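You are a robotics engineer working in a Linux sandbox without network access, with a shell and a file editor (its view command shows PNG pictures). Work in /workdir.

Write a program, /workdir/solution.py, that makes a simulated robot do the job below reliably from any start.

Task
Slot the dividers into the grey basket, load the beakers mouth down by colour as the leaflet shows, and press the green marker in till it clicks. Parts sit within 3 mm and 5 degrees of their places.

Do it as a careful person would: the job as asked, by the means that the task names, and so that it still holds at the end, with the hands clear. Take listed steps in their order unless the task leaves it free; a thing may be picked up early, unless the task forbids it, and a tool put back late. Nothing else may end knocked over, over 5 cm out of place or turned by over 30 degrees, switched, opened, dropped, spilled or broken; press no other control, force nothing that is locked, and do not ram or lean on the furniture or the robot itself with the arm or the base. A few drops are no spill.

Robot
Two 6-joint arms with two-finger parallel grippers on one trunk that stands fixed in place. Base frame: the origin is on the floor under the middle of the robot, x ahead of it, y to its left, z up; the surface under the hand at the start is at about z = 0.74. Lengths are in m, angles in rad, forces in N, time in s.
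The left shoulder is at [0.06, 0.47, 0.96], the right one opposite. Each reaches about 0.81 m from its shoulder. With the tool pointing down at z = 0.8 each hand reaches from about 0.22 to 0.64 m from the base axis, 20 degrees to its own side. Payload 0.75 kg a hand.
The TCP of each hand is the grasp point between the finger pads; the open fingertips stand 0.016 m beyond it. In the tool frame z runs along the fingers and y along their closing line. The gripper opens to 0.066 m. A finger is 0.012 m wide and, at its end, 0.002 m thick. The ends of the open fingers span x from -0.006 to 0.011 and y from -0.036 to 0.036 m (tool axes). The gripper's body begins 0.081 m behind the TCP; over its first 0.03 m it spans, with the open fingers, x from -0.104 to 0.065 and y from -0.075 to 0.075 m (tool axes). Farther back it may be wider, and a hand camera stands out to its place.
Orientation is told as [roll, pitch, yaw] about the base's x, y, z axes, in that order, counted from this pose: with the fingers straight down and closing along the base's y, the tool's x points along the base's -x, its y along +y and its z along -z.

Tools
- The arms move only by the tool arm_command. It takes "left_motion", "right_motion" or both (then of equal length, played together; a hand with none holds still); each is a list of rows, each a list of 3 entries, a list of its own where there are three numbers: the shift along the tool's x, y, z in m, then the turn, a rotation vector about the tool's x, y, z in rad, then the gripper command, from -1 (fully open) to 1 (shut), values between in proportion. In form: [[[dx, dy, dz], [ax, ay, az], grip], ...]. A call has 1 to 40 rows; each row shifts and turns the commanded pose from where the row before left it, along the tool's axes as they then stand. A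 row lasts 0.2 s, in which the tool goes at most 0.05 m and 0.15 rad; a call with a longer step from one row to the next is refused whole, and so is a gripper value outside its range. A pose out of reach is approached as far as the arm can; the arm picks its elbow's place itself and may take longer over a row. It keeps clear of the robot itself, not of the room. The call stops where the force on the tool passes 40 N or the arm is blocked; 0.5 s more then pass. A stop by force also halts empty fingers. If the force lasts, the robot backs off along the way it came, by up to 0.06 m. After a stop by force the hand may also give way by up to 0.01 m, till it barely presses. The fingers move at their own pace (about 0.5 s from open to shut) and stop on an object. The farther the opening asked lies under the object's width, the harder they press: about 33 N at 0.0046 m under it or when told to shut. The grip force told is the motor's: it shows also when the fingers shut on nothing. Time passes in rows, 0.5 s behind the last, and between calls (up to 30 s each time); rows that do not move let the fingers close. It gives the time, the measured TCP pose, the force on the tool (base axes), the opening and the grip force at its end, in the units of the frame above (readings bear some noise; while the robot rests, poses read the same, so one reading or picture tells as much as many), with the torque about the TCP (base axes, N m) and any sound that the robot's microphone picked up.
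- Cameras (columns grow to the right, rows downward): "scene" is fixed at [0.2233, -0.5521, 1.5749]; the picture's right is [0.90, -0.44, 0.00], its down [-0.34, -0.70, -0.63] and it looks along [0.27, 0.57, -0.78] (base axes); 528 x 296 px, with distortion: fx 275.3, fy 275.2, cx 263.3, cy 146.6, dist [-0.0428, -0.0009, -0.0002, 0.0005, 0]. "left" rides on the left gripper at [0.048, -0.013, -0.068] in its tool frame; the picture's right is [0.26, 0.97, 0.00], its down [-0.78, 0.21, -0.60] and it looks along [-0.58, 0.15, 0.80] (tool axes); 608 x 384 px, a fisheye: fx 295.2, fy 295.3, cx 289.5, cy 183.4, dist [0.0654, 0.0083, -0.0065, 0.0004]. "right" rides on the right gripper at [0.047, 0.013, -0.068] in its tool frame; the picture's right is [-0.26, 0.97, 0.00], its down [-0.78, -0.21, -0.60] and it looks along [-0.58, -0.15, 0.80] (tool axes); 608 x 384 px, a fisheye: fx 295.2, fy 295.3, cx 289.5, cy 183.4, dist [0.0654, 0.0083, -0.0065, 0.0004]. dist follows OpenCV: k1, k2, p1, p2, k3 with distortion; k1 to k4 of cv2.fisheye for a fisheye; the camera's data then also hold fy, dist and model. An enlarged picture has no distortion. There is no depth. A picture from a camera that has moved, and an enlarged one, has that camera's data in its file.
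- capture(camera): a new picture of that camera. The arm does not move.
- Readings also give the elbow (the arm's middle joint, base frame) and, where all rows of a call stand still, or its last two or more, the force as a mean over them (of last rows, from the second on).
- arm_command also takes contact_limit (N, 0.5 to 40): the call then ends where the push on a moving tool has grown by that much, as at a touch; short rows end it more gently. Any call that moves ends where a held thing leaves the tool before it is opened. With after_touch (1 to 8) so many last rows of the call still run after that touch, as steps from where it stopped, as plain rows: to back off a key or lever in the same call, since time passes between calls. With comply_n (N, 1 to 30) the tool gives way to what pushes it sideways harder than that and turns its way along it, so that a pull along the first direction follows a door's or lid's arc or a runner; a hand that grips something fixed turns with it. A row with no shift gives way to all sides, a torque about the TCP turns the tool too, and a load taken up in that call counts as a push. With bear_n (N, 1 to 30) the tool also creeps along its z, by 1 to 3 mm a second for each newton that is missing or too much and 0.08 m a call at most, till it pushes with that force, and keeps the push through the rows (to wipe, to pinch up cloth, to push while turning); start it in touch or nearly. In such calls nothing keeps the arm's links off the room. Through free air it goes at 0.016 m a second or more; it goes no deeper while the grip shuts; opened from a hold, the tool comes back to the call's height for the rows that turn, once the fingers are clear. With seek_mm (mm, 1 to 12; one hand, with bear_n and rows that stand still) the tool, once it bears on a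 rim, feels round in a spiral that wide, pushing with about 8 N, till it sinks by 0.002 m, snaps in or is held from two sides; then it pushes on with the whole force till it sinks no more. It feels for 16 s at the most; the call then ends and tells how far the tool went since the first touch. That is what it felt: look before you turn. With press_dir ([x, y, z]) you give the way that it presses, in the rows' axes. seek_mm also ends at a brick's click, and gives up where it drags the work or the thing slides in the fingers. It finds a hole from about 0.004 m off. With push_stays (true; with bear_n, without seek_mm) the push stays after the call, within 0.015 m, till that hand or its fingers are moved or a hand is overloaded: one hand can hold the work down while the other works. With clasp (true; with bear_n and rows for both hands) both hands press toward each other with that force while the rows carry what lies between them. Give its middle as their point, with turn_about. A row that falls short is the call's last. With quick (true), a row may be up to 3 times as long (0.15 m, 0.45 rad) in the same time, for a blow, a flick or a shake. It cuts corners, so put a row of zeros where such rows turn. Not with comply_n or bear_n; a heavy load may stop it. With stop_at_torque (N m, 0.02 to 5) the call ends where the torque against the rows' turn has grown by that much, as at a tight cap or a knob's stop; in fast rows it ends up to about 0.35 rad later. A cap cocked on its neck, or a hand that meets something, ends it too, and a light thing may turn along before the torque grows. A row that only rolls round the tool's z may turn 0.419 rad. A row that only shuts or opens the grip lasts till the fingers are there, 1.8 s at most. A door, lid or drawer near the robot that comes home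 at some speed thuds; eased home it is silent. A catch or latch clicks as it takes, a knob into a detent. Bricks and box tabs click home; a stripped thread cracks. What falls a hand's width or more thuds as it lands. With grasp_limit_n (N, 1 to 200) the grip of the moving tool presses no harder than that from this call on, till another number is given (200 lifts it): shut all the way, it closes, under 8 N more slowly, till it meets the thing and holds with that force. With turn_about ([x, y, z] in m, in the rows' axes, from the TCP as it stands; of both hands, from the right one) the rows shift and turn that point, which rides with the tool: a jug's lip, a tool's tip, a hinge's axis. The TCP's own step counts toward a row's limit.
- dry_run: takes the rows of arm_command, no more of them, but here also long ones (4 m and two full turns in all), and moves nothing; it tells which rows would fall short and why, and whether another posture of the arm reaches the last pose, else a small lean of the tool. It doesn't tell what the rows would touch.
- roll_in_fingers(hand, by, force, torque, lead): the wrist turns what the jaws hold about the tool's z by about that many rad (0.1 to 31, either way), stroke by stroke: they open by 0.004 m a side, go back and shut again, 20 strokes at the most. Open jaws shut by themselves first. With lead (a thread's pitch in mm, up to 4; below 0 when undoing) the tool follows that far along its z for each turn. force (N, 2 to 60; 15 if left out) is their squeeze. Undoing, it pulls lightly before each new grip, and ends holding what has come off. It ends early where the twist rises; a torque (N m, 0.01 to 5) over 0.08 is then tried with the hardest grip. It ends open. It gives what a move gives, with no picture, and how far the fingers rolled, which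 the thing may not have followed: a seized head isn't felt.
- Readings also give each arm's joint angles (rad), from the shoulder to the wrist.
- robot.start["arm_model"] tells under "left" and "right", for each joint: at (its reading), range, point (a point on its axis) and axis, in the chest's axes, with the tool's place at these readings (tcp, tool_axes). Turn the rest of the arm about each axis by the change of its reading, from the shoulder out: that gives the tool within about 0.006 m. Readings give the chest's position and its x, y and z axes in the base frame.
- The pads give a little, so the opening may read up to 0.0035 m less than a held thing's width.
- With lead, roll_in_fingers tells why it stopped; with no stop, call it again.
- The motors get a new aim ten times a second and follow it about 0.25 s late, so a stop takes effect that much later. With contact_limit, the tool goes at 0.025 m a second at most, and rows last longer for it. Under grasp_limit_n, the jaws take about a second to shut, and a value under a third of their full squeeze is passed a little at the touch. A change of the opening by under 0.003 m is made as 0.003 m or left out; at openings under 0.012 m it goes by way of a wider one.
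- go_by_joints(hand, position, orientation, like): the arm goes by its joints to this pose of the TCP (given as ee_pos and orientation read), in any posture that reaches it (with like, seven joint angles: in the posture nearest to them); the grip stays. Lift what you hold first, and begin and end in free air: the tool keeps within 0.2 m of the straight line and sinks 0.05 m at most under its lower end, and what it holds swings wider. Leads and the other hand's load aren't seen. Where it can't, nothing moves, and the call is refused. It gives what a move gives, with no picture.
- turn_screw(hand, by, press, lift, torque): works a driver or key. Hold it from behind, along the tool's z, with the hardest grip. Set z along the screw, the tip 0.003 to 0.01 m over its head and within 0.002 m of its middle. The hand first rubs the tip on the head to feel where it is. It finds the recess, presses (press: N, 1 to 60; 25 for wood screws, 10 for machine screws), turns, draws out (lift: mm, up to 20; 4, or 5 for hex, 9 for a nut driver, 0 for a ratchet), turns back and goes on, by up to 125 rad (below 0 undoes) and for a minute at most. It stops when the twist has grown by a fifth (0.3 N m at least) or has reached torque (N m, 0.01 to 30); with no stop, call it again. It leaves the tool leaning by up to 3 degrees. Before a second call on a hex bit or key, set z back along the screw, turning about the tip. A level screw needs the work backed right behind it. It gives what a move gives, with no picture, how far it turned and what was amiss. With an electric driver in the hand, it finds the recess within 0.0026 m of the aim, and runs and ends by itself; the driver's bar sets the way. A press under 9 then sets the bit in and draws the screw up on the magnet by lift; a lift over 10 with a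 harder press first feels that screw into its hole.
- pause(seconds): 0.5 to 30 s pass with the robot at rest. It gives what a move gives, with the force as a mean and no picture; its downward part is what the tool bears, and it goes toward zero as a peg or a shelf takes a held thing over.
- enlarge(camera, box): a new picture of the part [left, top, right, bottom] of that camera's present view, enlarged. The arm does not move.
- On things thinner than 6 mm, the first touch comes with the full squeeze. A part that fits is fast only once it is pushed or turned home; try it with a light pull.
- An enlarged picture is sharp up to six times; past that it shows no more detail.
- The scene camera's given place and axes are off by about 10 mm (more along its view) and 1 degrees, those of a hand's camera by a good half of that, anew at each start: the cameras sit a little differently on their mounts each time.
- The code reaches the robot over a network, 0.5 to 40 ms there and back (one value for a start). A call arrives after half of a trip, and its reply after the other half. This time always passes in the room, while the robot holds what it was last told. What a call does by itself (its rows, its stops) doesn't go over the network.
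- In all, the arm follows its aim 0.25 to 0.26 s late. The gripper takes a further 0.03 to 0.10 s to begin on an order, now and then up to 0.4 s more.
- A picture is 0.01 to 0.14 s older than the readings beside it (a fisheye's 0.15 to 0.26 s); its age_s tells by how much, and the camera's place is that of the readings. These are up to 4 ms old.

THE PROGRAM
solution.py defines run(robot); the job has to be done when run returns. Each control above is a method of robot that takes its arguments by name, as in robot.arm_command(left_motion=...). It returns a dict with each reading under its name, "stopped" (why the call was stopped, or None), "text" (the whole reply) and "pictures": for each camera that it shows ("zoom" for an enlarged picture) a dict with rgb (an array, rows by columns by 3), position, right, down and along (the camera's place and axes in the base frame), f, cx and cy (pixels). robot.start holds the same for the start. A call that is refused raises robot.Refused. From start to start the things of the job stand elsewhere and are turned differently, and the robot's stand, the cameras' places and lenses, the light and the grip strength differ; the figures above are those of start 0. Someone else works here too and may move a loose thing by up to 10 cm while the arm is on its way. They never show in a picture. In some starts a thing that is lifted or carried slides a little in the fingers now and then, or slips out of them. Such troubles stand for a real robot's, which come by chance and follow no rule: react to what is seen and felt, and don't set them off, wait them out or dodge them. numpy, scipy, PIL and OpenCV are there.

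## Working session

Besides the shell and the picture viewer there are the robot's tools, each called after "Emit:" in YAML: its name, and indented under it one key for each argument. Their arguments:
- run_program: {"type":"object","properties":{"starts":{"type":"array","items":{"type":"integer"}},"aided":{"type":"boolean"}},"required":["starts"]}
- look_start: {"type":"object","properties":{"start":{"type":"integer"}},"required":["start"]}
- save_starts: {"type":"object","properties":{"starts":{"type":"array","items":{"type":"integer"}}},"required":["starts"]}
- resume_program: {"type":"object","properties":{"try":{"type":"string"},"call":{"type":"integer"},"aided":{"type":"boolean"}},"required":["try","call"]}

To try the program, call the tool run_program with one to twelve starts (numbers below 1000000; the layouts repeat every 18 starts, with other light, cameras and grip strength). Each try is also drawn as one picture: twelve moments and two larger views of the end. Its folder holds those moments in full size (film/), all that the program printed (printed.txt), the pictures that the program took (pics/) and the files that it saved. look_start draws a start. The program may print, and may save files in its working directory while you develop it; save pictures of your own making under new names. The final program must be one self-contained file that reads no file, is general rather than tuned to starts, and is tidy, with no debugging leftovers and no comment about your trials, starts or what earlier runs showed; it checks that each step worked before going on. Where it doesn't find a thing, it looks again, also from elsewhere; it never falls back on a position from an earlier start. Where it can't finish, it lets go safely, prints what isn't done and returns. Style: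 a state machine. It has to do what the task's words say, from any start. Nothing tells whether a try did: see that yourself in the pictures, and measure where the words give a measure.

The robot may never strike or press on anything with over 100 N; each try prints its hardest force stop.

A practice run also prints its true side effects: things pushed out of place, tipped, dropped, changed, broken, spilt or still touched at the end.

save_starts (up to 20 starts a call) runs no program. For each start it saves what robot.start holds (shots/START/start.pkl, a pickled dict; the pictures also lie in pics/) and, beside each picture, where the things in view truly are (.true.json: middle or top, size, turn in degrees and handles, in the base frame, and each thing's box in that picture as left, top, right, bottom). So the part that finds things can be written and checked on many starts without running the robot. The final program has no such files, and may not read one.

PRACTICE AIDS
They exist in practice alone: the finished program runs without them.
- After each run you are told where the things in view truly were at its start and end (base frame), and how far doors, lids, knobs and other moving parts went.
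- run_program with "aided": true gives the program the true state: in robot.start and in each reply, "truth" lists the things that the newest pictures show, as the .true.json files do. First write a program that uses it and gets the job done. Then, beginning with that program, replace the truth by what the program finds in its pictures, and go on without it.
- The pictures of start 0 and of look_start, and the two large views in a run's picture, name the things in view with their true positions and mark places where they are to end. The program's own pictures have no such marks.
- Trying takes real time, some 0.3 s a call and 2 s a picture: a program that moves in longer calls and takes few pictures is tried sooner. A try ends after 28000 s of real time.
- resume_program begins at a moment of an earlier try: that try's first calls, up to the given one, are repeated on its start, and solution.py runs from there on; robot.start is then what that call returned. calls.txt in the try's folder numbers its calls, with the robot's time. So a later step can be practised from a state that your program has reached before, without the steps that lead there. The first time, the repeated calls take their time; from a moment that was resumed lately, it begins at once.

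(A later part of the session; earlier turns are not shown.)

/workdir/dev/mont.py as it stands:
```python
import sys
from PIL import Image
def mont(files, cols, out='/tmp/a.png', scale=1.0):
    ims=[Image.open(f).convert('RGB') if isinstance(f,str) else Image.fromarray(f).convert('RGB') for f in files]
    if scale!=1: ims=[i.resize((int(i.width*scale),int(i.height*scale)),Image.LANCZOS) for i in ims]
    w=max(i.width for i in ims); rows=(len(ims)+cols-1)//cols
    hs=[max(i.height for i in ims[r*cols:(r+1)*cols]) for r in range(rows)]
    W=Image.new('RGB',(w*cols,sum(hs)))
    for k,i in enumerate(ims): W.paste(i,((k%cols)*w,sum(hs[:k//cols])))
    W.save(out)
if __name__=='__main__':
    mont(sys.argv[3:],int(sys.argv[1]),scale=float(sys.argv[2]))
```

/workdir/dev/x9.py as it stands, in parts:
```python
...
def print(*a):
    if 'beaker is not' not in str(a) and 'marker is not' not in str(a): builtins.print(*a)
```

Emit:
run_program:
  starts: [236,237,238,239,240,241,242,243,244,245,246,247]

```text
start 236: the program ran to its end; ended at 1575 s after 1136 calls; force stops 0; side effects: none; picture: runs/049_start236/film.png
truly, at the start (base frame, m): grey beaker basket middle [0.463, 0.072, 0.766], turned -12.0 degrees; long black divider middle [0.468, 0.375, 0.768], turned -98.0 degrees; short white divider middle [0.519, 0.368, 0.768], turned 82.0 degrees; long black divider middle [0.571, 0.361, 0.768], turned -98.0 degrees; short white divider middle [0.622, 0.354, 0.768], turned 82.0 degrees; blue beaker middle [0.324, -0.151, 0.784], turned 68.0 degrees; blue beaker middle [0.463, -0.245, 0.784], turned 58.0 degrees; blue beaker middle [0.668, -0.354, 0.784], turned 114.0 degrees; yellow beaker middle [0.343, -0.236, 0.784], turned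 84.0 degrees; yellow beaker middle [0.484, -0.375, 0.784], turned 100.0 degrees; yellow beaker middle [0.578, -0.131, 0.784], turned 84.0 degrees; red beaker middle [0.346, -0.371, 0.784], turned 122.0 degrees; red beaker middle [0.444, -0.152, 0.784], turned 89.0 degrees; red beaker middle [0.562, -0.271, 0.784], turned 112.0 degrees; green marker middle [0.365, 0.322, 0.756], turned -79.0 degrees; marker block middle [0.365, 0.322, 0.747], turned -79.0 degrees
truly, at the end (base frame, m): grey beaker basket middle [0.463, 0.071, 0.766], turned -12.0 degrees; long black divider middle [0.473, 0.118, 0.768], turned -12.0 degrees; short white divider middle [0.429, 0.093, 0.768], turned 78.0 degrees; long black divider middle [0.458, 0.05, 0.768], turned -12.0 degrees; short white divider middle [0.502, 0.076, 0.768], turned 78.0 degrees; blue beaker middle [0.554, 0.138, 0.79], turned 101.0 degrees; blue beaker middle [0.481, 0.153, 0.79], turned 114.0 degrees; blue beaker middle [0.408, 0.168, 0.79], turned 170.0 degrees; yellow beaker middle [0.54, 0.069, 0.79], turned 106.0 degrees; yellow beaker middle [0.393, 0.099, 0.79], turned 122.0 degrees; yellow beaker middle [0.467, 0.084, 0.79], turned 105.0 degrees; red beaker middle [0.379, 0.03, 0.79], turned 144.0 degrees; red beaker middle [0.452, 0.015, 0.79], turned 99.0 degrees; red beaker middle [0.525, -0.001, 0.79], turned 134.0 degrees; green marker middle [0.44, -0.036, 0.795], turned 22.0 degrees; marker block middle [0.365, 0.322, 0.747], turned -79.0 degrees

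start 237: the program ran to its end; ended at 1523 s after 1102 calls; force stops 0; side effects: none; picture: runs/049_start237/film.png
truly, at the start (base frame, m): grey beaker basket middle [0.482, 0.007, 0.766], turned 54.0 degrees; long black divider middle [0.454, 0.299, 0.768], turned -72.0 degrees; short white divider middle [0.503, 0.315, 0.768], turned 108.0 degrees; long black divider middle [0.553, 0.331, 0.768], turned -72.0 degrees; short white divider middle [0.602, 0.347, 0.768], turned 108.0 degrees; blue beaker middle [0.394, -0.22, 0.784], turned 100.0 degrees; blue beaker middle [0.499, -0.283, 0.784], turned 103.0 degrees; blue beaker middle [0.566, -0.375, 0.784], turned 103.0 degrees; yellow beaker middle [0.367, -0.303, 0.784], turned 89.0 degrees; yellow beaker middle [0.483, -0.415, 0.784], turned 86.0 degrees; yellow beaker middle [0.605, -0.206, 0.784], turned 94.0 degrees; red beaker middle [0.341, -0.426, 0.784], turned 78.0 degrees; red beaker middle [0.481, -0.205, 0.784], turned 90.0 degrees; red beaker middle [0.593, -0.291, 0.784], turned 95.0 degrees; green marker middle [0.295, 0.247, 0.756], turned -102.0 degrees; marker block middle [0.295, 0.247, 0.747], turned -102.0 degrees
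truly, at the end (base frame, m): grey beaker basket middle [0.487, 0.049, 0.766], turned 68.0 degrees; long black divider middle [0.443, 0.067, 0.768], turned -112.0 degrees; short white divider middle [0.489, 0.089, 0.768], turned 158.0 degrees; long black divider middle [0.507, 0.04, 0.768], turned -112.0 degrees; short white divider middle [0.46, 0.019, 0.768], turned 158.0 degrees; blue beaker middle [0.382, 0.011, 0.79], turned 133.0 degrees; blue beaker middle [0.439, 0.149, 0.79], turned 158.0 degrees; blue beaker middle [0.41, 0.08, 0.79], turned 158.0 degrees; yellow beaker middle [0.446, -0.015, 0.79], turned 77.0 degrees; yellow beaker middle [0.503, 0.122, 0.79], turned 108.0 degrees; yellow beaker middle [0.475, 0.055, 0.79], turned 126.0 degrees; red beaker middle [0.568, 0.097, 0.79], turned 157.0 degrees; red beaker middle [0.511, -0.042, 0.79], turned 78.0 degrees; red beaker middle [0.539, 0.027, 0.79], turned 152.0 degrees; green marker middle [0.589, 0.007, 0.794], turned -159.0 degrees; black filter handle middle [0.35, 0.65, 0.765], turned -90.0 degrees

start 238: the program ran to its end; ended at 1430 s after 1062 calls; force stops 0; side effects: none; picture: runs/049_start238/film.png
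truly, at the start (base frame, m): grey beaker basket middle [0.509, 0.138, 0.766], turned 172.0 degrees; long black divider middle [0.457, 0.449, 0.768], turned -80.0 degrees; short white divider middle [0.508, 0.458, 0.768], turned 100.0 degrees; long black divider middle [0.559, 0.467, 0.768], turned -80.0 degrees; short white divider middle [0.611, 0.477, 0.768], turned 100.0 degrees; blue beaker middle [0.378, -0.052, 0.784], turned 108.0 degrees; blue beaker middle [0.481, -0.139, 0.784], turned 90.0 degrees; blue beaker middle [0.693, -0.144, 0.784], turned 90.0 degrees; yellow beaker middle [0.311, -0.16, 0.784], turned 102.0 degrees; yellow beaker middle [0.508, -0.252, 0.784], turned 65.0 degrees; yellow beaker middle [0.575, -0.059, 0.784], turned 98.0 degrees; red beaker middle [0.393, -0.27, 0.784], turned 113.0 degrees; red beaker middle [0.478, -0.062, 0.784], turned 86.0 degrees; red beaker middle [0.59, -0.143, 0.784], turned 101.0 degrees; green marker middle [0.319, 0.339, 0.756], turned -105.0 degrees; marker block middle [0.319, 0.339, 0.747], turned -105.0 degrees
truly, at the end (base frame, m): grey beaker basket middle [0.512, 0.137, 0.766], turned 173.0 degrees; long black divider middle [0.515, 0.159, 0.768], turned -8.0 degrees; short white divider middle [0.474, 0.128, 0.768], turned 83.0 degrees; long black divider middle [0.506, 0.089, 0.768], turned -8.0 degrees; short white divider middle [0.547, 0.119, 0.768], turned 83.0 degrees; blue beaker middle [0.575, 0.044, 0.79], turned 122.0 degrees; blue beaker middle [0.428, 0.065, 0.79], turned 110.0 degrees; blue beaker middle [0.502, 0.054, 0.79], turned 116.0 degrees; yellow beaker middle [0.586, 0.113, 0.79], turned 139.0 degrees; yellow beaker middle [0.511, 0.124, 0.79], turned 114.0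 degrees; yellow beaker middle [0.436, 0.133, 0.79], turned 147.0 degrees; red beaker middle [0.52, 0.193, 0.79], turned 139.0 degrees; red beaker middle [0.595, 0.183, 0.79], turned 111.0 degrees; red beaker middle [0.446, 0.202, 0.79], turned 139.0 degrees; green marker middle [0.526, 0.246, 0.795], turned -146.0 degrees; marker block middle [0.319, 0.339, 0.747], turned -105.0 degrees

start 239: the program ran to its end; ended at 1420 s after 1018 calls; force stops 0; side effects: none; picture: runs/049_start239/film.png
truly, at the start (base frame, m): grey beaker basket middle [0.499, 0.048, 0.766], turned -171.0 degrees; long black divider middle [0.494, 0.383, 0.768], turned -112.0 degrees; short white divider middle [0.542, 0.363, 0.768], turned 68.0 degrees; long black divider middle [0.59, 0.344, 0.768], turned -112.0 degrees; short white divider middle [0.638, 0.324, 0.768], turned 68.0 degrees; blue beaker middle [0.366, -0.167, 0.784], turned 83.0 degrees; blue beaker middle [0.471, -0.239, 0.784], turned 87.0 degrees; blue beaker middle [0.583, -0.379, 0.784], turned 70.0 degrees; yellow beaker middle [0.337, -0.253, 0.784], turned 76.0 degrees; yellow beaker middle [0.465, -0.377, 0.784], turned 84.0 degrees; yellow beaker middle [0.571, -0.167, 0.784], turned 90.0 degrees; red beaker middle [0.386, -0.352, 0.784], turned 82.0 degrees; red beaker middle [0.467, -0.156, 0.784], turned 116.0 degrees; red beaker middle [0.683, -0.25, 0.784], turned 105.0 degrees; green marker middle [0.307, 0.18, 0.756], turned -94.0 degrees; marker block middle [0.307, 0.18, 0.747], turned -94.0 degrees
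truly, at the end (base frame, m): grey beaker basket middle [0.483, 0.083, 0.766], turned -171.0 degrees; long black divider middle [0.48, 0.105, 0.768], turned -171.0 degrees; short white divider middle [0.448, 0.065, 0.768], turned -81.0 degrees; long black divider middle [0.49, 0.036, 0.768], turned -171.0 degrees; short white divider middle [0.521, 0.077, 0.768], turned -81.0 degrees; blue beaker middle [0.57, 0.011, 0.79], turned 103.0 degrees; blue beaker middle [0.421, -0.009, 0.79], turned 108.0 degrees; blue beaker middle [0.496, 0.002, 0.79], turned 101.0 degrees; yellow beaker middle [0.56, 0.082, 0.79], turned 130.0 degrees; yellow beaker middle [0.485, 0.071, 0.79], turned 148.0 degrees; yellow beaker middle [0.41, 0.059, 0.79], turned 121.0 degrees; red beaker middle [0.476, 0.14, 0.79], turned 158.0 degrees; red beaker middle [0.549, 0.15, 0.79], turned -178.0 degrees; red beaker middle [0.399, 0.129, 0.79], turned 159.0 degrees; green marker middle [0.467, 0.192, 0.794], turned -97.0 degrees; divider stand middle [0.565, 0.354, 0.75], turned -112.0 degrees

start 240: the program ran to its end; ended at 1530 s after 1103 calls; force stops 0; side effects: none; picture: runs/049_start240/film.png
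truly, at the start (base frame, m): grey beaker basket middle [0.513, 0.161, 0.766], turned -156.0 degrees; long black divider middle [0.417, 0.459, 0.768], turned -83.0 degrees; short white divider middle [0.469, 0.465, 0.768], turned 97.0 degrees; long black divider middle [0.52, 0.472, 0.768], turned -83.0 degrees; short white divider middle [0.572, 0.478, 0.768], turned 97.0 degrees; blue beaker middle [0.308, -0.052, 0.784], turned 74.0 degrees; blue beaker middle [0.499, -0.154, 0.784], turned 83.0 degrees; blue beaker middle [0.563, -0.278, 0.784], turned 107.0 degrees; yellow beaker middle [0.369, -0.16, 0.784], turned 77.0 degrees; yellow beaker middle [0.466, -0.258, 0.784], turned 104.0 degrees; yellow beaker middle [0.563, -0.062, 0.784], turned 67.0 degrees; red beaker middle [0.382, -0.264, 0.784], turned 80.0 degrees; red beaker middle [0.474, -0.048, 0.784], turned 86.0 degrees; red beaker middle [0.605, -0.175, 0.784], turned 102.0 degrees; green marker middle [0.298, 0.299, 0.756], turned -85.0 degrees; marker block middle [0.298, 0.299, 0.747], turned -85.0 degrees
truly, at the end (base frame, m): grey beaker basket middle [0.512, 0.162, 0.766], turned -156.0 degrees; long black divider middle [0.503, 0.182, 0.768], turned 24.0 degrees; short white divider middle [0.483, 0.134, 0.768], turned 114.0 degrees; long black divider middle [0.531, 0.118, 0.768], turned 24.0 degrees; short white divider middle [0.552, 0.165, 0.768], turned 114.0 degrees; blue beaker middle [0.614, 0.115, 0.79], turned 120.0 degrees; blue beaker middle [0.544, 0.086, 0.79], turned 105.0 degrees; blue beaker middle [0.477, 0.056, 0.79], turned 137.0 degrees; yellow beaker middle [0.585, 0.179, 0.79], turned 122.0 degrees; yellow beaker middle [0.516, 0.151, 0.79], turned 161.0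 degrees; yellow beaker middle [0.448, 0.12, 0.79], turned 107.0 degrees; red beaker middle [0.489, 0.213, 0.79], turned 127.0 degrees; red beaker middle [0.558, 0.243, 0.79], turned 144.0 degrees; red beaker middle [0.421, 0.185, 0.79], turned 151.0 degrees; green marker middle [0.468, 0.262, 0.795], turned -95.0 degrees; divider stand middle [0.494, 0.469, 0.75], turned -83.0 degrees

start 241: the program ran to its end; ended at 1419 s after 1011 calls; force stops 0; side effects: none; picture: runs/049_start241/film.png
truly, at the start (base frame, m): grey beaker basket middle [0.524, 0.048, 0.766], turned -110.0 degrees; long black divider middle [0.426, 0.365, 0.768], turned -105.0 degrees; short white divider middle [0.476, 0.351, 0.768], turned 75.0 degrees; long black divider middle [0.527, 0.338, 0.768], turned -105.0 degrees; short white divider middle [0.577, 0.324, 0.768], turned 75.0 degrees; blue beaker middle [0.316, -0.143, 0.784], turned 112.0 degrees; blue beaker middle [0.466, -0.25, 0.784], turned 86.0 degrees; blue beaker middle [0.678, -0.263, 0.784], turned 76.0 degrees; yellow beaker middle [0.355, -0.234, 0.784], turned 86.0 degrees; yellow beaker middle [0.467, -0.371, 0.784], turned 74.0 degrees; yellow beaker middle [0.591, -0.164, 0.784], turned 77.0 degrees; red beaker middle [0.335, -0.359, 0.784], turned 100.0 degrees; red beaker middle [0.458, -0.161, 0.784], turned 104.0 degrees; red beaker middle [0.57, -0.297, 0.784], turned 79.0 degrees; green marker middle [0.321, 0.321, 0.756], turned -92.0 degrees; marker block middle [0.321, 0.321, 0.747], turned -92.0 degrees
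truly, at the end (base frame, m): grey beaker basket middle [0.483, 0.046, 0.766], turned -91.0 degrees; long black divider middle [0.46, 0.047, 0.768], turned -91.0 degrees; short white divider middle [0.496, 0.084, 0.768], turned 179.0 degrees; long black divider middle [0.53, 0.046, 0.768], turned -91.0 degrees; short white divider middle [0.495, 0.008, 0.768], turned 179.0 degrees; blue beaker middle [0.566, 0.044, 0.79], turned 108.0 degrees; blue beaker middle [0.566, 0.12, 0.79], turned 153.0 degrees; blue beaker middle [0.565, -0.031, 0.79], turned 97.0 degrees; yellow beaker middle [0.495, 0.121, 0.79], turned 140.0 degrees; yellow beaker middle [0.495, -0.03, 0.79], turned 109.0 degrees; yellow beaker middle [0.496, 0.047, 0.79], turned 110.0 degrees; red beaker middle [0.426, 0.122, 0.79], turned 155.0 degrees; red beaker middle [0.425, -0.027, 0.79], turned 115.0 degrees; red beaker middle [0.426, 0.047, 0.79], turned 112.0 degrees; green marker middle [0.372, 0.049, 0.795], turned -92.0 degrees; marker block middle [0.321, 0.321, 0.747], turned -92.0 degrees

start 242: the program ran to its end; ended at 1437 s after 1052 calls; force stops 0; side effects: none; picture: runs/049_start242/film.png
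truly, at the start (base frame, m): grey beaker basket middle [0.435, 0.04, 0.766], turned -98.0 degrees; long black divider middle [0.405, 0.312, 0.768], turned -82.0 degrees; short white divider middle [0.456, 0.319, 0.768], turned 98.0 degrees; long black divider middle [0.508, 0.326, 0.768], turned -82.0 degrees; short white divider middle [0.559, 0.334, 0.768], turned 98.0 degrees; blue beaker middle [0.344, -0.203, 0.784], turned 89.0 degrees; blue beaker middle [0.448, -0.285, 0.784], turned 81.0 degrees; blue beaker middle [0.535, -0.391, 0.784], turned 81.0 degrees; yellow beaker middle [0.293, -0.3, 0.784], turned 65.0 degrees; yellow beaker middle [0.413, -0.387, 0.784], turned 100.0 degrees; yellow beaker middle [0.577, -0.153, 0.784], turned 93.0 degrees; red beaker middle [0.326, -0.427, 0.784], turned 112.0 degrees; red beaker middle [0.468, -0.207, 0.784], turned 90.0 degrees; red beaker middle [0.546, -0.264, 0.784], turned 88.0 degrees; green marker middle [0.293, 0.222, 0.756], turned -70.0 degrees; marker block middle [0.293, 0.222, 0.747], turned -70.0 degrees
truly, at the end (base frame, m): grey beaker basket middle [0.437, 0.038, 0.766], turned -97.0 degrees; long black divider middle [0.415, 0.041, 0.768], turned -97.0 degrees; short white divider middle [0.454, 0.073, 0.768], turned 172.0 degrees; long black divider middle [0.484, 0.031, 0.768], turned -97.0 degrees; short white divider middle [0.445, -0.001, 0.768], turned 173.0 degrees; blue beaker middle [0.529, 0.101, 0.79], turned 126.0 degrees; blue beaker middle [0.508, -0.048, 0.79], turned 104.0 degrees; blue beaker middle [0.519, 0.026, 0.79], turned 133.0 degrees; yellow beaker middle [0.459, 0.11, 0.79], turned 125.0 degrees; yellow beaker middle [0.441, -0.038, 0.79], turned 126.0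 degrees; yellow beaker middle [0.449, 0.035, 0.79], turned 108.0 degrees; red beaker middle [0.371, -0.029, 0.79], turned 139.0 degrees; red beaker middle [0.381, 0.045, 0.79], turned 104.0 degrees; red beaker middle [0.391, 0.12, 0.79], turned 129.0 degrees; green marker middle [0.328, 0.052, 0.794], turned -67.0 degrees; divider stand middle [0.482, 0.323, 0.75], turned -82.0 degrees

start 243: the program ran to its end; ended at 1443 s after 1050 calls; force stops 0; side effects: none; picture: runs/049_start243/film.png
truly, at the start (base frame, m): grey beaker basket middle [0.529, 0.044, 0.766], turned 161.0 degrees; long black divider middle [0.546, 0.354, 0.768], turned -82.0 degrees; short white divider middle [0.597, 0.361, 0.768], turned 98.0 degrees; long black divider middle [0.648, 0.369, 0.768], turned -82.0 degrees; short white divider middle [0.7, 0.376, 0.768], turned 98.0 degrees; blue beaker middle [0.362, -0.162, 0.784], turned 106.0 degrees; blue beaker middle [0.525, -0.247, 0.784], turned 119.0 degrees; blue beaker middle [0.693, -0.323, 0.784], turned 87.0 degrees; yellow beaker middle [0.403, -0.246, 0.784], turned 83.0 degrees; yellow beaker middle [0.551, -0.364, 0.784], turned 106.0 degrees; yellow beaker middle [0.627, -0.173, 0.784], turned 93.0 degrees; red beaker middle [0.429, -0.389, 0.784], turned 97.0 degrees; red beaker middle [0.531, -0.155, 0.784], turned 90.0 degrees; red beaker middle [0.749, -0.197, 0.784], turned 93.0 degrees; green marker middle [0.442, 0.291, 0.756], turned -111.0 degrees; marker block middle [0.442, 0.291, 0.747], turned -111.0 degrees
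truly, at the end (base frame, m): grey beaker basket middle [0.511, 0.059, 0.766], turned 175.0 degrees; long black divider middle [0.514, 0.081, 0.768], turned -5.0 degrees; short white divider middle [0.472, 0.05, 0.768], turned 85.0 degrees; long black divider middle [0.507, 0.011, 0.768], turned -5.0 degrees; short white divider middle [0.547, 0.043, 0.768], turned 85.0 degrees; blue beaker middle [0.428, -0.018, 0.79], turned 112.0 degrees; blue beaker middle [0.504, -0.023, 0.79], turned 147.0 degrees; blue beaker middle [0.578, -0.031, 0.79], turned 115.0 degrees; yellow beaker middle [0.585, 0.039, 0.79], turned 123.0 degrees; yellow beaker middle [0.436, 0.053, 0.79], turned 146.0 degrees; yellow beaker middle [0.509, 0.046, 0.79], turned 144.0 degrees; red beaker middle [0.591, 0.109, 0.79], turned 159.0 degrees; red beaker middle [0.44, 0.123, 0.79], turned 86.0 degrees; red beaker middle [0.517, 0.116, 0.79], turned -92.0 degrees; green marker middle [0.521, 0.168, 0.795], turned -151.0 degrees; marker block middle [0.441, 0.291, 0.747], turned -111.0 degrees

start 244: the program ran to its end; ended at 1686 s after 1259 calls; force stops 0; side effects: none; picture: runs/049_start244/film.png
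truly, at the start (base frame, m): grey beaker basket middle [0.537, 0.049, 0.766], turned -74.0 degrees; long black divider middle [0.443, 0.436, 0.768], turned -126.0 degrees; short white divider middle [0.485, 0.405, 0.768], turned 54.0 degrees; long black divider middle [0.527, 0.375, 0.768], turned -126.0 degrees; short white divider middle [0.569, 0.345, 0.768], turned 54.0 degrees; blue beaker middle [0.322, -0.097, 0.784], turned 84.0 degrees; blue beaker middle [0.474, -0.258, 0.784], turned 82.0 degrees; blue beaker middle [0.657, -0.353, 0.784], turned 116.0 degrees; yellow beaker middle [0.336, -0.255, 0.784], turned 66.0 degrees; yellow beaker middle [0.562, -0.342, 0.784], turned 72.0 degrees; yellow beaker middle [0.594, -0.172, 0.784], turned 90.0 degrees; red beaker middle [0.42, -0.357, 0.784], turned 114.0 degrees; red beaker middle [0.462, -0.16, 0.784], turned 92.0 degrees; red beaker middle [0.682, -0.232, 0.784], turned 63.0 degrees; green marker middle [0.313, 0.279, 0.756], turned -76.0 degrees; marker block middle [0.313, 0.279, 0.747], turned -76.0 degrees
truly, at the end (base frame, m): grey beaker basket middle [0.5, 0.054, 0.766], turned -96.0 degrees; long black divider middle [0.477, 0.056, 0.768], turned 84.0 degrees; short white divider middle [0.517, 0.09, 0.768], turned -6.0 degrees; long black divider middle [0.547, 0.049, 0.768], turned 84.0 degrees; short white divider middle [0.508, 0.015, 0.768], turned -6.0 degrees; blue beaker middle [0.582, 0.045, 0.79], turned 138.0 degrees; blue beaker middle [0.591, 0.12, 0.79], turned 166.0 degrees; blue beaker middle [0.574, -0.029, 0.79], turned 121.0 degrees; yellow beaker middle [0.521, 0.127, 0.79], turned 117.0 degrees; yellow beaker middle [0.505, -0.022, 0.79], turned 111.0 degrees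; yellow beaker middle [0.513, 0.053, 0.79], turned 83.0 degrees; red beaker middle [0.45, 0.135, 0.79], turned 174.0 degrees; red beaker middle [0.436, -0.013, 0.79], turned 107.0 degrees; red beaker middle [0.445, 0.061, 0.79], turned 104.0 degrees; green marker middle [0.39, 0.067, 0.795], turned -82.0 degrees; divider stand middle [0.505, 0.39, 0.75], turned -126.0 degrees

start 245: the program ran to its end; ended at 1486 s after 1098 calls; force stops 0; side effects: none; picture: runs/049_start245/film.png
truly, at the start (base frame, m): grey beaker basket middle [0.508, -0.013, 0.766], turned -100.0 degrees; long black divider middle [0.443, 0.275, 0.768], turned -75.0 degrees; short white divider middle [0.493, 0.288, 0.768], turned 105.0 degrees; long black divider middle [0.544, 0.301, 0.768], turned -75.0 degrees; short white divider middle [0.594, 0.314, 0.768], turned 105.0 degrees; blue beaker middle [0.32, -0.224, 0.784], turned 70.0 degrees; blue beaker middle [0.458, -0.33, 0.784], turned 92.0 degrees; blue beaker middle [0.68, -0.45, 0.784], turned 111.0 degrees; yellow beaker middle [0.316, -0.342, 0.784], turned 120.0 degrees; yellow beaker middle [0.469, -0.433, 0.784], turned 97.0 degrees; yellow beaker middle [0.611, -0.244, 0.784], turned 64.0 degrees; red beaker middle [0.33, -0.431, 0.784], turned 87.0 degrees; red beaker middle [0.485, -0.218, 0.784], turned 89.0 degrees; red beaker middle [0.621, -0.347, 0.784], turned 87.0 degrees; green marker middle [0.323, 0.199, 0.756], turned -61.0 degrees; marker block middle [0.323, 0.199, 0.747], turned -61.0 degrees
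truly, at the end (base frame, m): grey beaker basket middle [0.482, 0.019, 0.766], turned -111.0 degrees; long black divider middle [0.461, 0.027, 0.768], turned -111.0 degrees; short white divider middle [0.508, 0.049, 0.768], turned 159.0 degrees; long black divider middle [0.527, 0.001, 0.768], turned -111.0 degrees; short white divider middle [0.48, -0.02, 0.768], turned 159.0 degrees; blue beaker middle [0.586, 0.059, 0.79], turned 117.0 degrees; blue beaker middle [0.533, -0.081, 0.79], turned 105.0 degrees; blue beaker middle [0.559, -0.012, 0.79], turned 156.0 degrees; yellow beaker middle [0.522, 0.083, 0.79], turned -166.0 degrees; yellow beaker middle [0.466, -0.055, 0.79], turned 121.0 degrees; yellow beaker middle [0.493, 0.013, 0.79], turned 88.0 degrees; red beaker middle [0.458, 0.109, 0.79], turned 171.0 degrees; red beaker middle [0.402, -0.031, 0.79], turned 79.0 degrees; red beaker middle [0.429, 0.039, 0.79], turned 122.0 degrees; green marker middle [0.379, 0.058, 0.794], turned -69.0 degrees; black filter handle middle [0.35, 0.6, 0.765], turned -90.0 degrees

start 246: the program ran to its end; ended at 1259 s after 912 calls; force stops 0; side effects: none; picture: runs/049_start246/film.png
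truly, at the start (base frame, m): grey beaker basket middle [0.409, 0.058, 0.766], turned -90.0 degrees; long black divider middle [0.446, 0.386, 0.768], turned -122.0 degrees; short white divider middle [0.49, 0.358, 0.768], turned 58.0 degrees; long black divider middle [0.534, 0.331, 0.768], turned -122.0 degrees; short white divider middle [0.578, 0.303, 0.768], turned 58.0 degrees; blue beaker middle [0.318, -0.137, 0.784], turned 78.0 degrees; blue beaker middle [0.435, -0.24, 0.784], turned 105.0 degrees; blue beaker middle [0.53, -0.364, 0.784], turned 87.0 degrees; yellow beaker middle [0.283, -0.243, 0.784], turned 91.0 degrees; yellow beaker middle [0.445, -0.336, 0.784], turned 90.0 degrees; yellow beaker middle [0.517, -0.152, 0.784], turned 92.0 degrees; red beaker middle [0.333, -0.354, 0.784], turned 102.0 degrees; red beaker middle [0.433, -0.124, 0.784], turned 82.0 degrees; red beaker middle [0.545, -0.234, 0.784], turned 93.0 degrees; green marker middle [0.331, 0.291, 0.756], turned -104.0 degrees; marker block middle [0.331, 0.291, 0.747], turned -104.0 degrees
truly, at the end (base frame, m): grey beaker basket middle [0.41, 0.053, 0.766], turned -90.0 degrees; long black divider middle [0.458, 0.053, 0.768], turned 90.0 degrees; short white divider middle [0.424, 0.091, 0.768], turned 0.0 degrees; long black divider middle [0.388, 0.053, 0.768], turned 90.0 degrees; short white divider middle [0.423, 0.016, 0.768], turned 0.0 degrees; blue beaker middle [0.493, 0.129, 0.79], turned 111.0 degrees; blue beaker middle [0.493, -0.023, 0.79], turned 116.0 degrees; blue beaker middle [0.493, 0.054, 0.79], turned 143.0 degrees; yellow beaker middle [0.424, 0.128, 0.79], turned 113.0 degrees; yellow beaker middle [0.423, -0.022, 0.79], turned 113.0 degrees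; yellow beaker middle [0.422, 0.052, 0.79], turned 114.0 degrees; red beaker middle [0.353, -0.021, 0.79], turned 123.0 degrees; red beaker middle [0.353, 0.054, 0.79], turned 82.0 degrees; red beaker middle [0.354, 0.129, 0.79], turned 138.0 degrees; green marker middle [0.3, 0.053, 0.794], turned -93.0 degrees; marker block middle [0.331, 0.291, 0.747], turned -104.0 degrees

start 247: the program ran to its end; ended at 1513 s after 1061 calls; force stops 0; side effects: none; picture: runs/049_start247/film.png
truly, at the start (base frame, m): grey beaker basket middle [0.517, 0.223, 0.766], turned -91.0 degrees; long black divider middle [0.398, 0.499, 0.768], turned -89.0 degrees; short white divider middle [0.45, 0.5, 0.768], turned 91.0 degrees; long black divider middle [0.502, 0.501, 0.768], turned -89.0 degrees; short white divider middle [0.554, 0.502, 0.768], turned 91.0 degrees; blue beaker middle [0.4, 0.041, 0.784], turned 104.0 degrees; blue beaker middle [0.474, -0.108, 0.784], turned 79.0 degrees; blue beaker middle [0.594, -0.229, 0.784], turned 101.0 degrees; yellow beaker middle [0.362, -0.101, 0.784], turned 72.0 degrees; yellow beaker middle [0.467, -0.192, 0.784], turned 81.0 degrees; yellow beaker middle [0.574, 0.003, 0.784], turned 111.0 degrees; red beaker middle [0.352, -0.218, 0.784], turned 98.0 degrees; red beaker middle [0.482, -0.023, 0.784], turned 84.0 degrees; red beaker middle [0.617, -0.094, 0.784], turned 85.0 degrees; green marker middle [0.295, 0.349, 0.756], turned -101.0 degrees; marker block middle [0.295, 0.349, 0.747], turned -101.0 degrees
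truly, at the end (base frame, m): grey beaker basket middle [0.52, 0.222, 0.766], turned -91.0 degrees; long black divider middle [0.568, 0.22, 0.768], turned 88.0 degrees; short white divider middle [0.532, 0.184, 0.768], turned -1.0 degrees; long black divider middle [0.498, 0.222, 0.768], turned 88.0 degrees; short white divider middle [0.535, 0.258, 0.768], turned -1.0 degrees; blue beaker middle [0.601, 0.144, 0.79], turned 115.0 degrees; blue beaker middle [0.604, 0.219, 0.79], turned 117.0 degrees; blue beaker middle [0.605, 0.295, 0.79], turned -170.0 degrees; yellow beaker middle [0.533, 0.221, 0.79], turned 92.0 degrees; yellow beaker middle [0.535, 0.296, 0.79], turned 147.0 degrees; yellow beaker middle [0.531, 0.145, 0.79], turned 133.0 degrees; red beaker middle [0.466, 0.297, 0.79], turned 10.0 degrees; red beaker middle [0.461, 0.148, 0.79], turned 84.0 degrees; red beaker middle [0.463, 0.223, 0.79], turned 129.0 degrees; green marker middle [0.41, 0.225, 0.795], turned -101.0 degrees; divider stand middle [0.474, 0.5, 0.75], turned -89.0 degrees
set: the red beaker has left the right hand
```

```bash
cd /workdir; cmp solution.py /tmp/final_v3.py && echo same; wc -l solution.py; cat dev/judge.py; ls runs | tail -15
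```

```text
same
2897 solution.py
# judge.py : reads "truly, at the end" lines on stdin (start number first) and gives each part's distance from its seat in mm
import re,sys,numpy as np
from scipy.optimize import minimize
for line in sys.stdin:
    if not line.strip(): continue
    tag,rest=line.split(' ',1); v=np.array(rest.split(),float); b,pts=v[:3],v[3:].reshape(-1,2)
    seats=np.array([(x,y) for x in (-75,0,75) for y in (-70,0,70)]+[(0,35),(0,-35),(37.5,0),(-37.5,0),(0,-123)])+[0,13]
    def errs(a):
        c,s=np.cos(np.radians(a)),np.sin(np.radians(a)); w=b[:2]+seats@np.array([[c,s],[-s,c]])
        return np.linalg.norm(pts[:,None]-w,axis=2).min(1)
    a=min(b[2]+np.linspace(-.5,.5,21),key=lambda a:(errs(a)**2).sum()); print(tag,errs(a).round(1),'max %.1f'%errs(a).max())
048_start1085
048_start1086
048_start1087
049_start236
049_start237
049_start238
049_start239
049_start240
049_start241
049_start242
049_start243
049_start244
049_start245
049_start246
049_start247
```

```bash
cd /workdir; cat > /tmp/end049.txt <<'E'
236 463 71 -12 473 118 429 93 458 50 502 76 554 138 481 153 408 168 540 69 393 99 467 84 379 30 452 15 525 -1 440 -36
237 487 49 68 443 67 489 89 507 40 460 19 382 11 439 149 410 80 446 -15 503 122 475 55 568 97 511 -42 539 27 589 7
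238 512 137 173 515 159 474 128 506 89 547 119 575 44 428 65 502 54 586 113 511 124 436 133 520 193 595 183 446 202 526 246
239 483 83 -171 480 105 448 65 490 36 521 77 570 11 421 -9 496 2 560 82 485 71 410 59 476 140 549 150 399 129 467 192
240 512 162 -156 503 182 483 134 531 118 552 165 614 115 544 86 477 56 585 179 516 151 448 120 489 213 558 243 421 185 468 262
241 483 46 -91 460 47 496 84 530 46 495 8 566 44 566 120 565 -31 495 121 495 -30 496 47 426 122 425 -27 426 47 372 49
242 437 38 -97 415 41 454 73 484 31 445 -1 529 101 508 -48 519 26 459 110 441 -38 449 35 371 -29 381 45 391 120 328 52
243 511 59 175 514 81 472 50 507 11 547 43 428 -18 504 -23 578 -31 585 39 436 53 509 46 591 109 440 123 517 116 521 168
244 500 54 -96 477 56 517 90 547 49 508 15 582 45 591 120 574 -29 521 127 505 -22 513 53 450 135 436 -13 445 61 390 67
245 482 19 -111 461 27 508 49 527 1 480 -20 586 59 533 -81 559 -12 522 83 466 -55 493 13 458 109 402 -31 429 39 379 58
246 410 53 -90 458 53 424 91 388 53 423 16 493 129 493 -23 493 54 424 128 423 -22 422 52 353 -21 353 54 354 129 300 53
247 520 222 -91 568 220 532 184 498 222 535 258 601 144 604 219 605 295 533 221 535 296 531 145 466 297 461 148 463 223 410 225
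E
python3 dev/judge.py < /tmp/end049.txt
python3 - <<'E'
import numpy as np
for line in open('/tmp/end049.txt'):
    tag,rest=line.split(' ',1); v=np.array(rest.split(),float); b,pts=v[:3],v[3:].reshape(-1,2)
    c,s=np.cos(np.radians(b[2])),np.sin(np.radians(b[2]))
    loc=(pts-b[:2])@np.array([[c,-s],[s,c]])-[0,13]
    print(tag,'blue y',loc[4:7,1].round(),'yellow',loc[7:10,1].round(),'red',loc[10:13,1].round())
E
ls runs/049_start247; tail -20 runs/049_start247/printed.txt
```

```text
236 [0.1 1.5 0.7 0.4 1.4 1.1 1.2 1.2 0.7 1.3 1.4 0.8 0.8 0.7] max 1.5
237 [0.5 0.4 0.7 0.8 0.3 1.  0.6 0.6 1.4 1.1 0.4 0.2 0.8 0.3] max 1.4
238 [0.2 1.3 0.5 0.5 1.1 1.3 1.1 1.9 0.7 0.9 0.8 1.4 1.6 0.4] max 1.9
239 [0.3 0.4 0.5 1.7 1.1 1.2 1.3 1.2 0.9 0.7 1.6 0.5 1.6 0.3] max 1.7
240 [0.3 1.1 0.1 0.4 0.8 1.1 0.7 1.4 1.5 0.4 1.3 1.2 0.8 0.9] max 1.5
241 [1.2 0.9 1.2 0.6 0.8 1.1 0.9 2.1 0.8 1.2 1.1 1.2 0.2 1.8] max 2.1
242 [0.2 0.9 0.9 0.1 0.5 1.7 1.2 0.9 0.9 1.6 0.3 0.7 0.8 0.4] max 1.7
243 [1.  0.7 0.4 0.4 1.4 0.8 0.6 0.6 0.9 0.8 0.1 1.5 0.9 0.5] max 1.5
244 [1.2 0.1 0.7 0.9 0.5 0.6 0.7 0.2 0.2 0.4 1.5 1.6 1.8 1.2] max 1.8
245 [0.5 0.3 0.6 0.8 0.7 1.  0.8 1.3 1.  1.7 1.9 1.  0.8 1.2] max 1.9
246 [0.2 1.  0.1 0.6 1.3 0.8 1.3 0.7 0.3 1.4 0.8 0.8 1.1 0.4] max 1.4
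247 [0.7 0.2 0.6 1.5 0.9 1.3 0.2 0.7 0.6 1.7 1.8 0.5 0.5 0.1] max 1.8
236 blue y [71. 71. 70.] yellow [ 1. -0.  1.] red [-71. -70. -71.]
237 blue y [70. 69. 70.] yellow [ 1. -0.  0.] red [-70. -69. -69.]
238 blue y [72. 69. 71.] yellow [2. 0. 0.] red [-70. -69. -69.]
239 blue y [72. 68. 69.] yellow [ 0. -1. -1.] red [-70. -69. -72.]
240 blue y [71. 69. 70.] yellow [ 1. -1. -1.] red [-69. -68. -71.]
241 blue y [70. 69. 70.] yellow [-2.  0. -0.] red [-71. -70. -70.]
242 blue y [71. 68. 70.] yellow [ 0.  0. -1.] red [-70. -69. -69.]
243 blue y [71. 69. 71.] yellow [ 0. -0.  0.] red [-70. -71. -70.]
244 blue y [69. 71. 69.] yellow [ 0. -0.  0.] red [-71. -70. -68.]
245 blue y [70. 70. 70.] yellow [ 1. -1. -1.] red [-68. -70. -70.]
246 blue y [70. 70. 70.] yellow [ 1. -0. -1.] red [-70. -70. -69.]
247 blue y [69. 71. 71.] yellow [ 0.  1. -1.] red [-68. -71. -70.]
calls.txt
film
film.png
pics
printed.txt
solution.py
set: the red beaker has left the right hand
```

View /workdir/runs/049_start247/film.png

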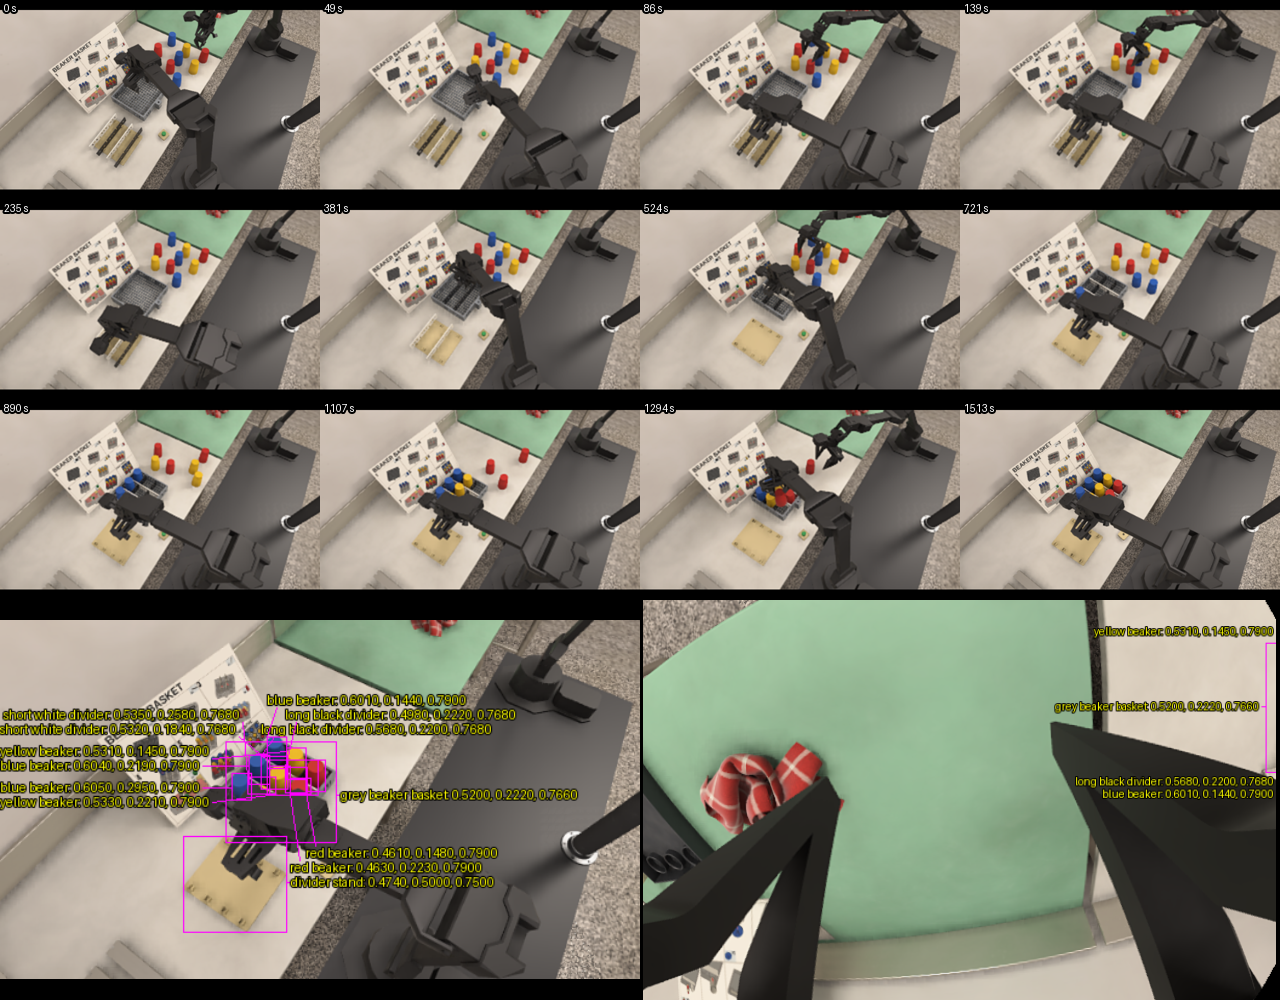

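```bash
cd /workdir; cmp runs/049_start247/solution.py solution.py && echo same_as_run; for d in runs/049_*; do echo "$d: $(cat $d/printed.txt | tr '\n' '|')"; done; grep -nE "open\(|np\.load|pickle|imwrite|truth|imread" solution.py | head
```

```text
same_as_run
runs/049_start236: 
runs/049_start237: 
runs/049_start238: 
runs/049_start239: 
runs/049_start240: 
runs/049_start241: 
runs/049_start242: 
runs/049_start243: 
runs/049_start244: 
runs/049_start245: 
runs/049_start246: 
runs/049_start247: set: the red beaker has left the right hand|
```

```bash
cd /workdir; ls runs/049_start247/film | tail -5; ls runs/049_start247/pics/*.png | tail -8; tail -25 runs/049_start247/calls.txt | cut -c1-220; grep -il click runs/049_*/calls.txt | wc -l; cat dev/pm.py
```

```text
07_721s.png
08_890s.png
09_1107s.png
10_1294s.png
11_1513s.png
runs/049_start247/pics/956_left.png
runs/049_start247/pics/958_left.png
runs/049_start247/pics/974_left.png
runs/049_start247/pics/976_zoom.png
runs/049_start247/pics/981_left.png
runs/049_start247/pics/983_zoom.png
runs/049_start247/pics/993_left.png
runs/049_start247/pics/997_left.png
1037 1481.0 s capture
1038 1486.0 s arm_command
1039 1488.2 s arm_command
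1040 1489.7 s arm_command
1041 1490.7 s pause
1042 1490.7 s capture
1043 1492.8 s arm_command
1044 1493.7 s arm_command
1045 1494.7 s pause
1046 1494.8 s capture
1047 1496.8 s arm_command
1048 1497.9 s pause
1049 1497.9 s capture
1050 1499.8 s arm_command
1051 1500.8 s arm_command
1052 1501.8 s pause
1053 1501.8 s capture
1054 1503.9 s arm_command
1055 1504.9 s pause
1056 1504.9 s capture
1057 1506.8 s arm_command
1058 1507.7 s arm_command
1059 1508.7 s pause
1060 1508.7 s capture
1061 1512.6 s arm_command
0
# pm.py run n1 n2 ... : montage of a run's own pictures
import sys,glob,cv2,os,numpy as np
sys.path.insert(0,'/workdir/dev')
from mont import mont
ims=[]
for n in sys.argv[2:]:
    f=glob.glob(f'/workdir/runs/{sys.argv[1]}/pics/{int(n):03d}_*.png')[0]
    im=cv2.resize(cv2.imread(f)[...,::-1],(608,384)).copy(); im=np.uint8(255*(im/255.)**0.75)
    cv2.putText(im,os.path.basename(f),(4,16),0,0.55,(0,255,0),2); ims.append(im)
mont(ims,3 if len(ims)!=4 else 2,scale=float(os.environ.get('S',0.8)))
```

```bash
cd /workdir; ls runs/049_start247/pics/*.png | xargs -n1 basename | sort -n | tail -12; python3 dev/pm.py 049_start247 $(ls runs/049_start247/pics/*.png | xargs -n1 basename | sort -n | tail -6 | cut -d_ -f1)
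```

```text
1056_zoom.png
1060_left.png
1062_zoom.png
1072_zoom.png
1082_left.png
1100_left.png
1105_left.png
1109_left.png
1112_left.png
1116_left.png
1119_left.png
1123_left.png
```

View /tmp/a.png

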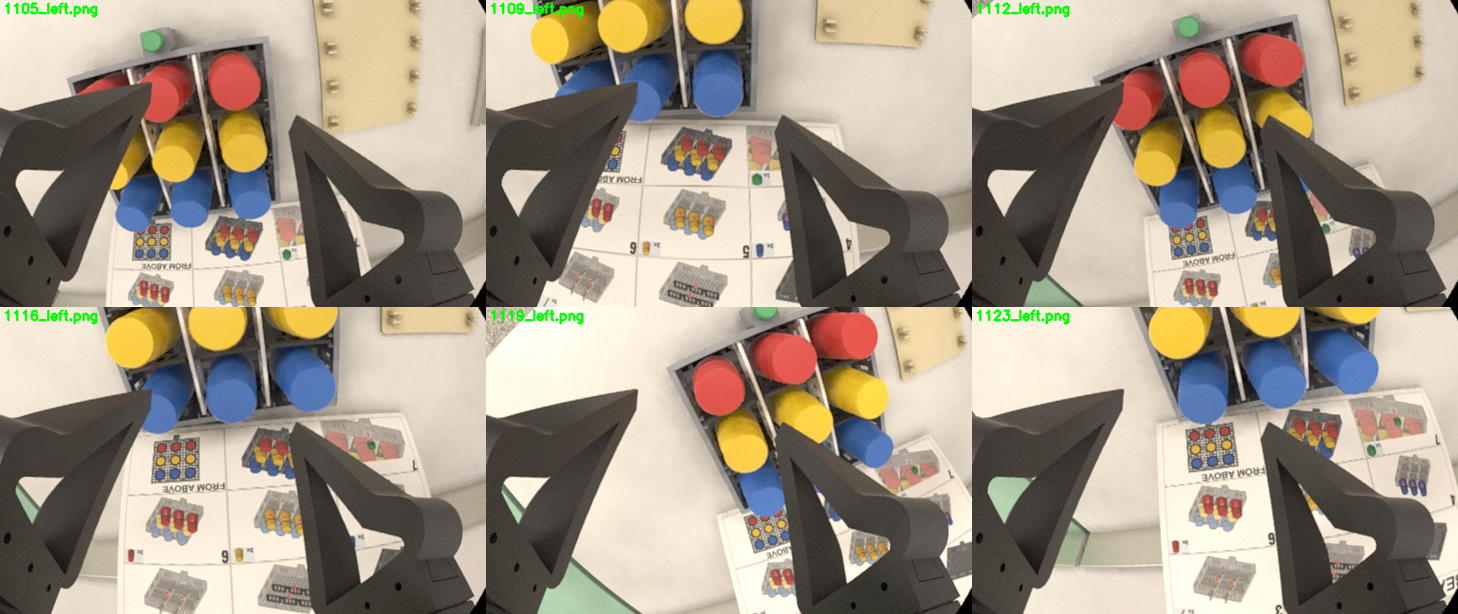

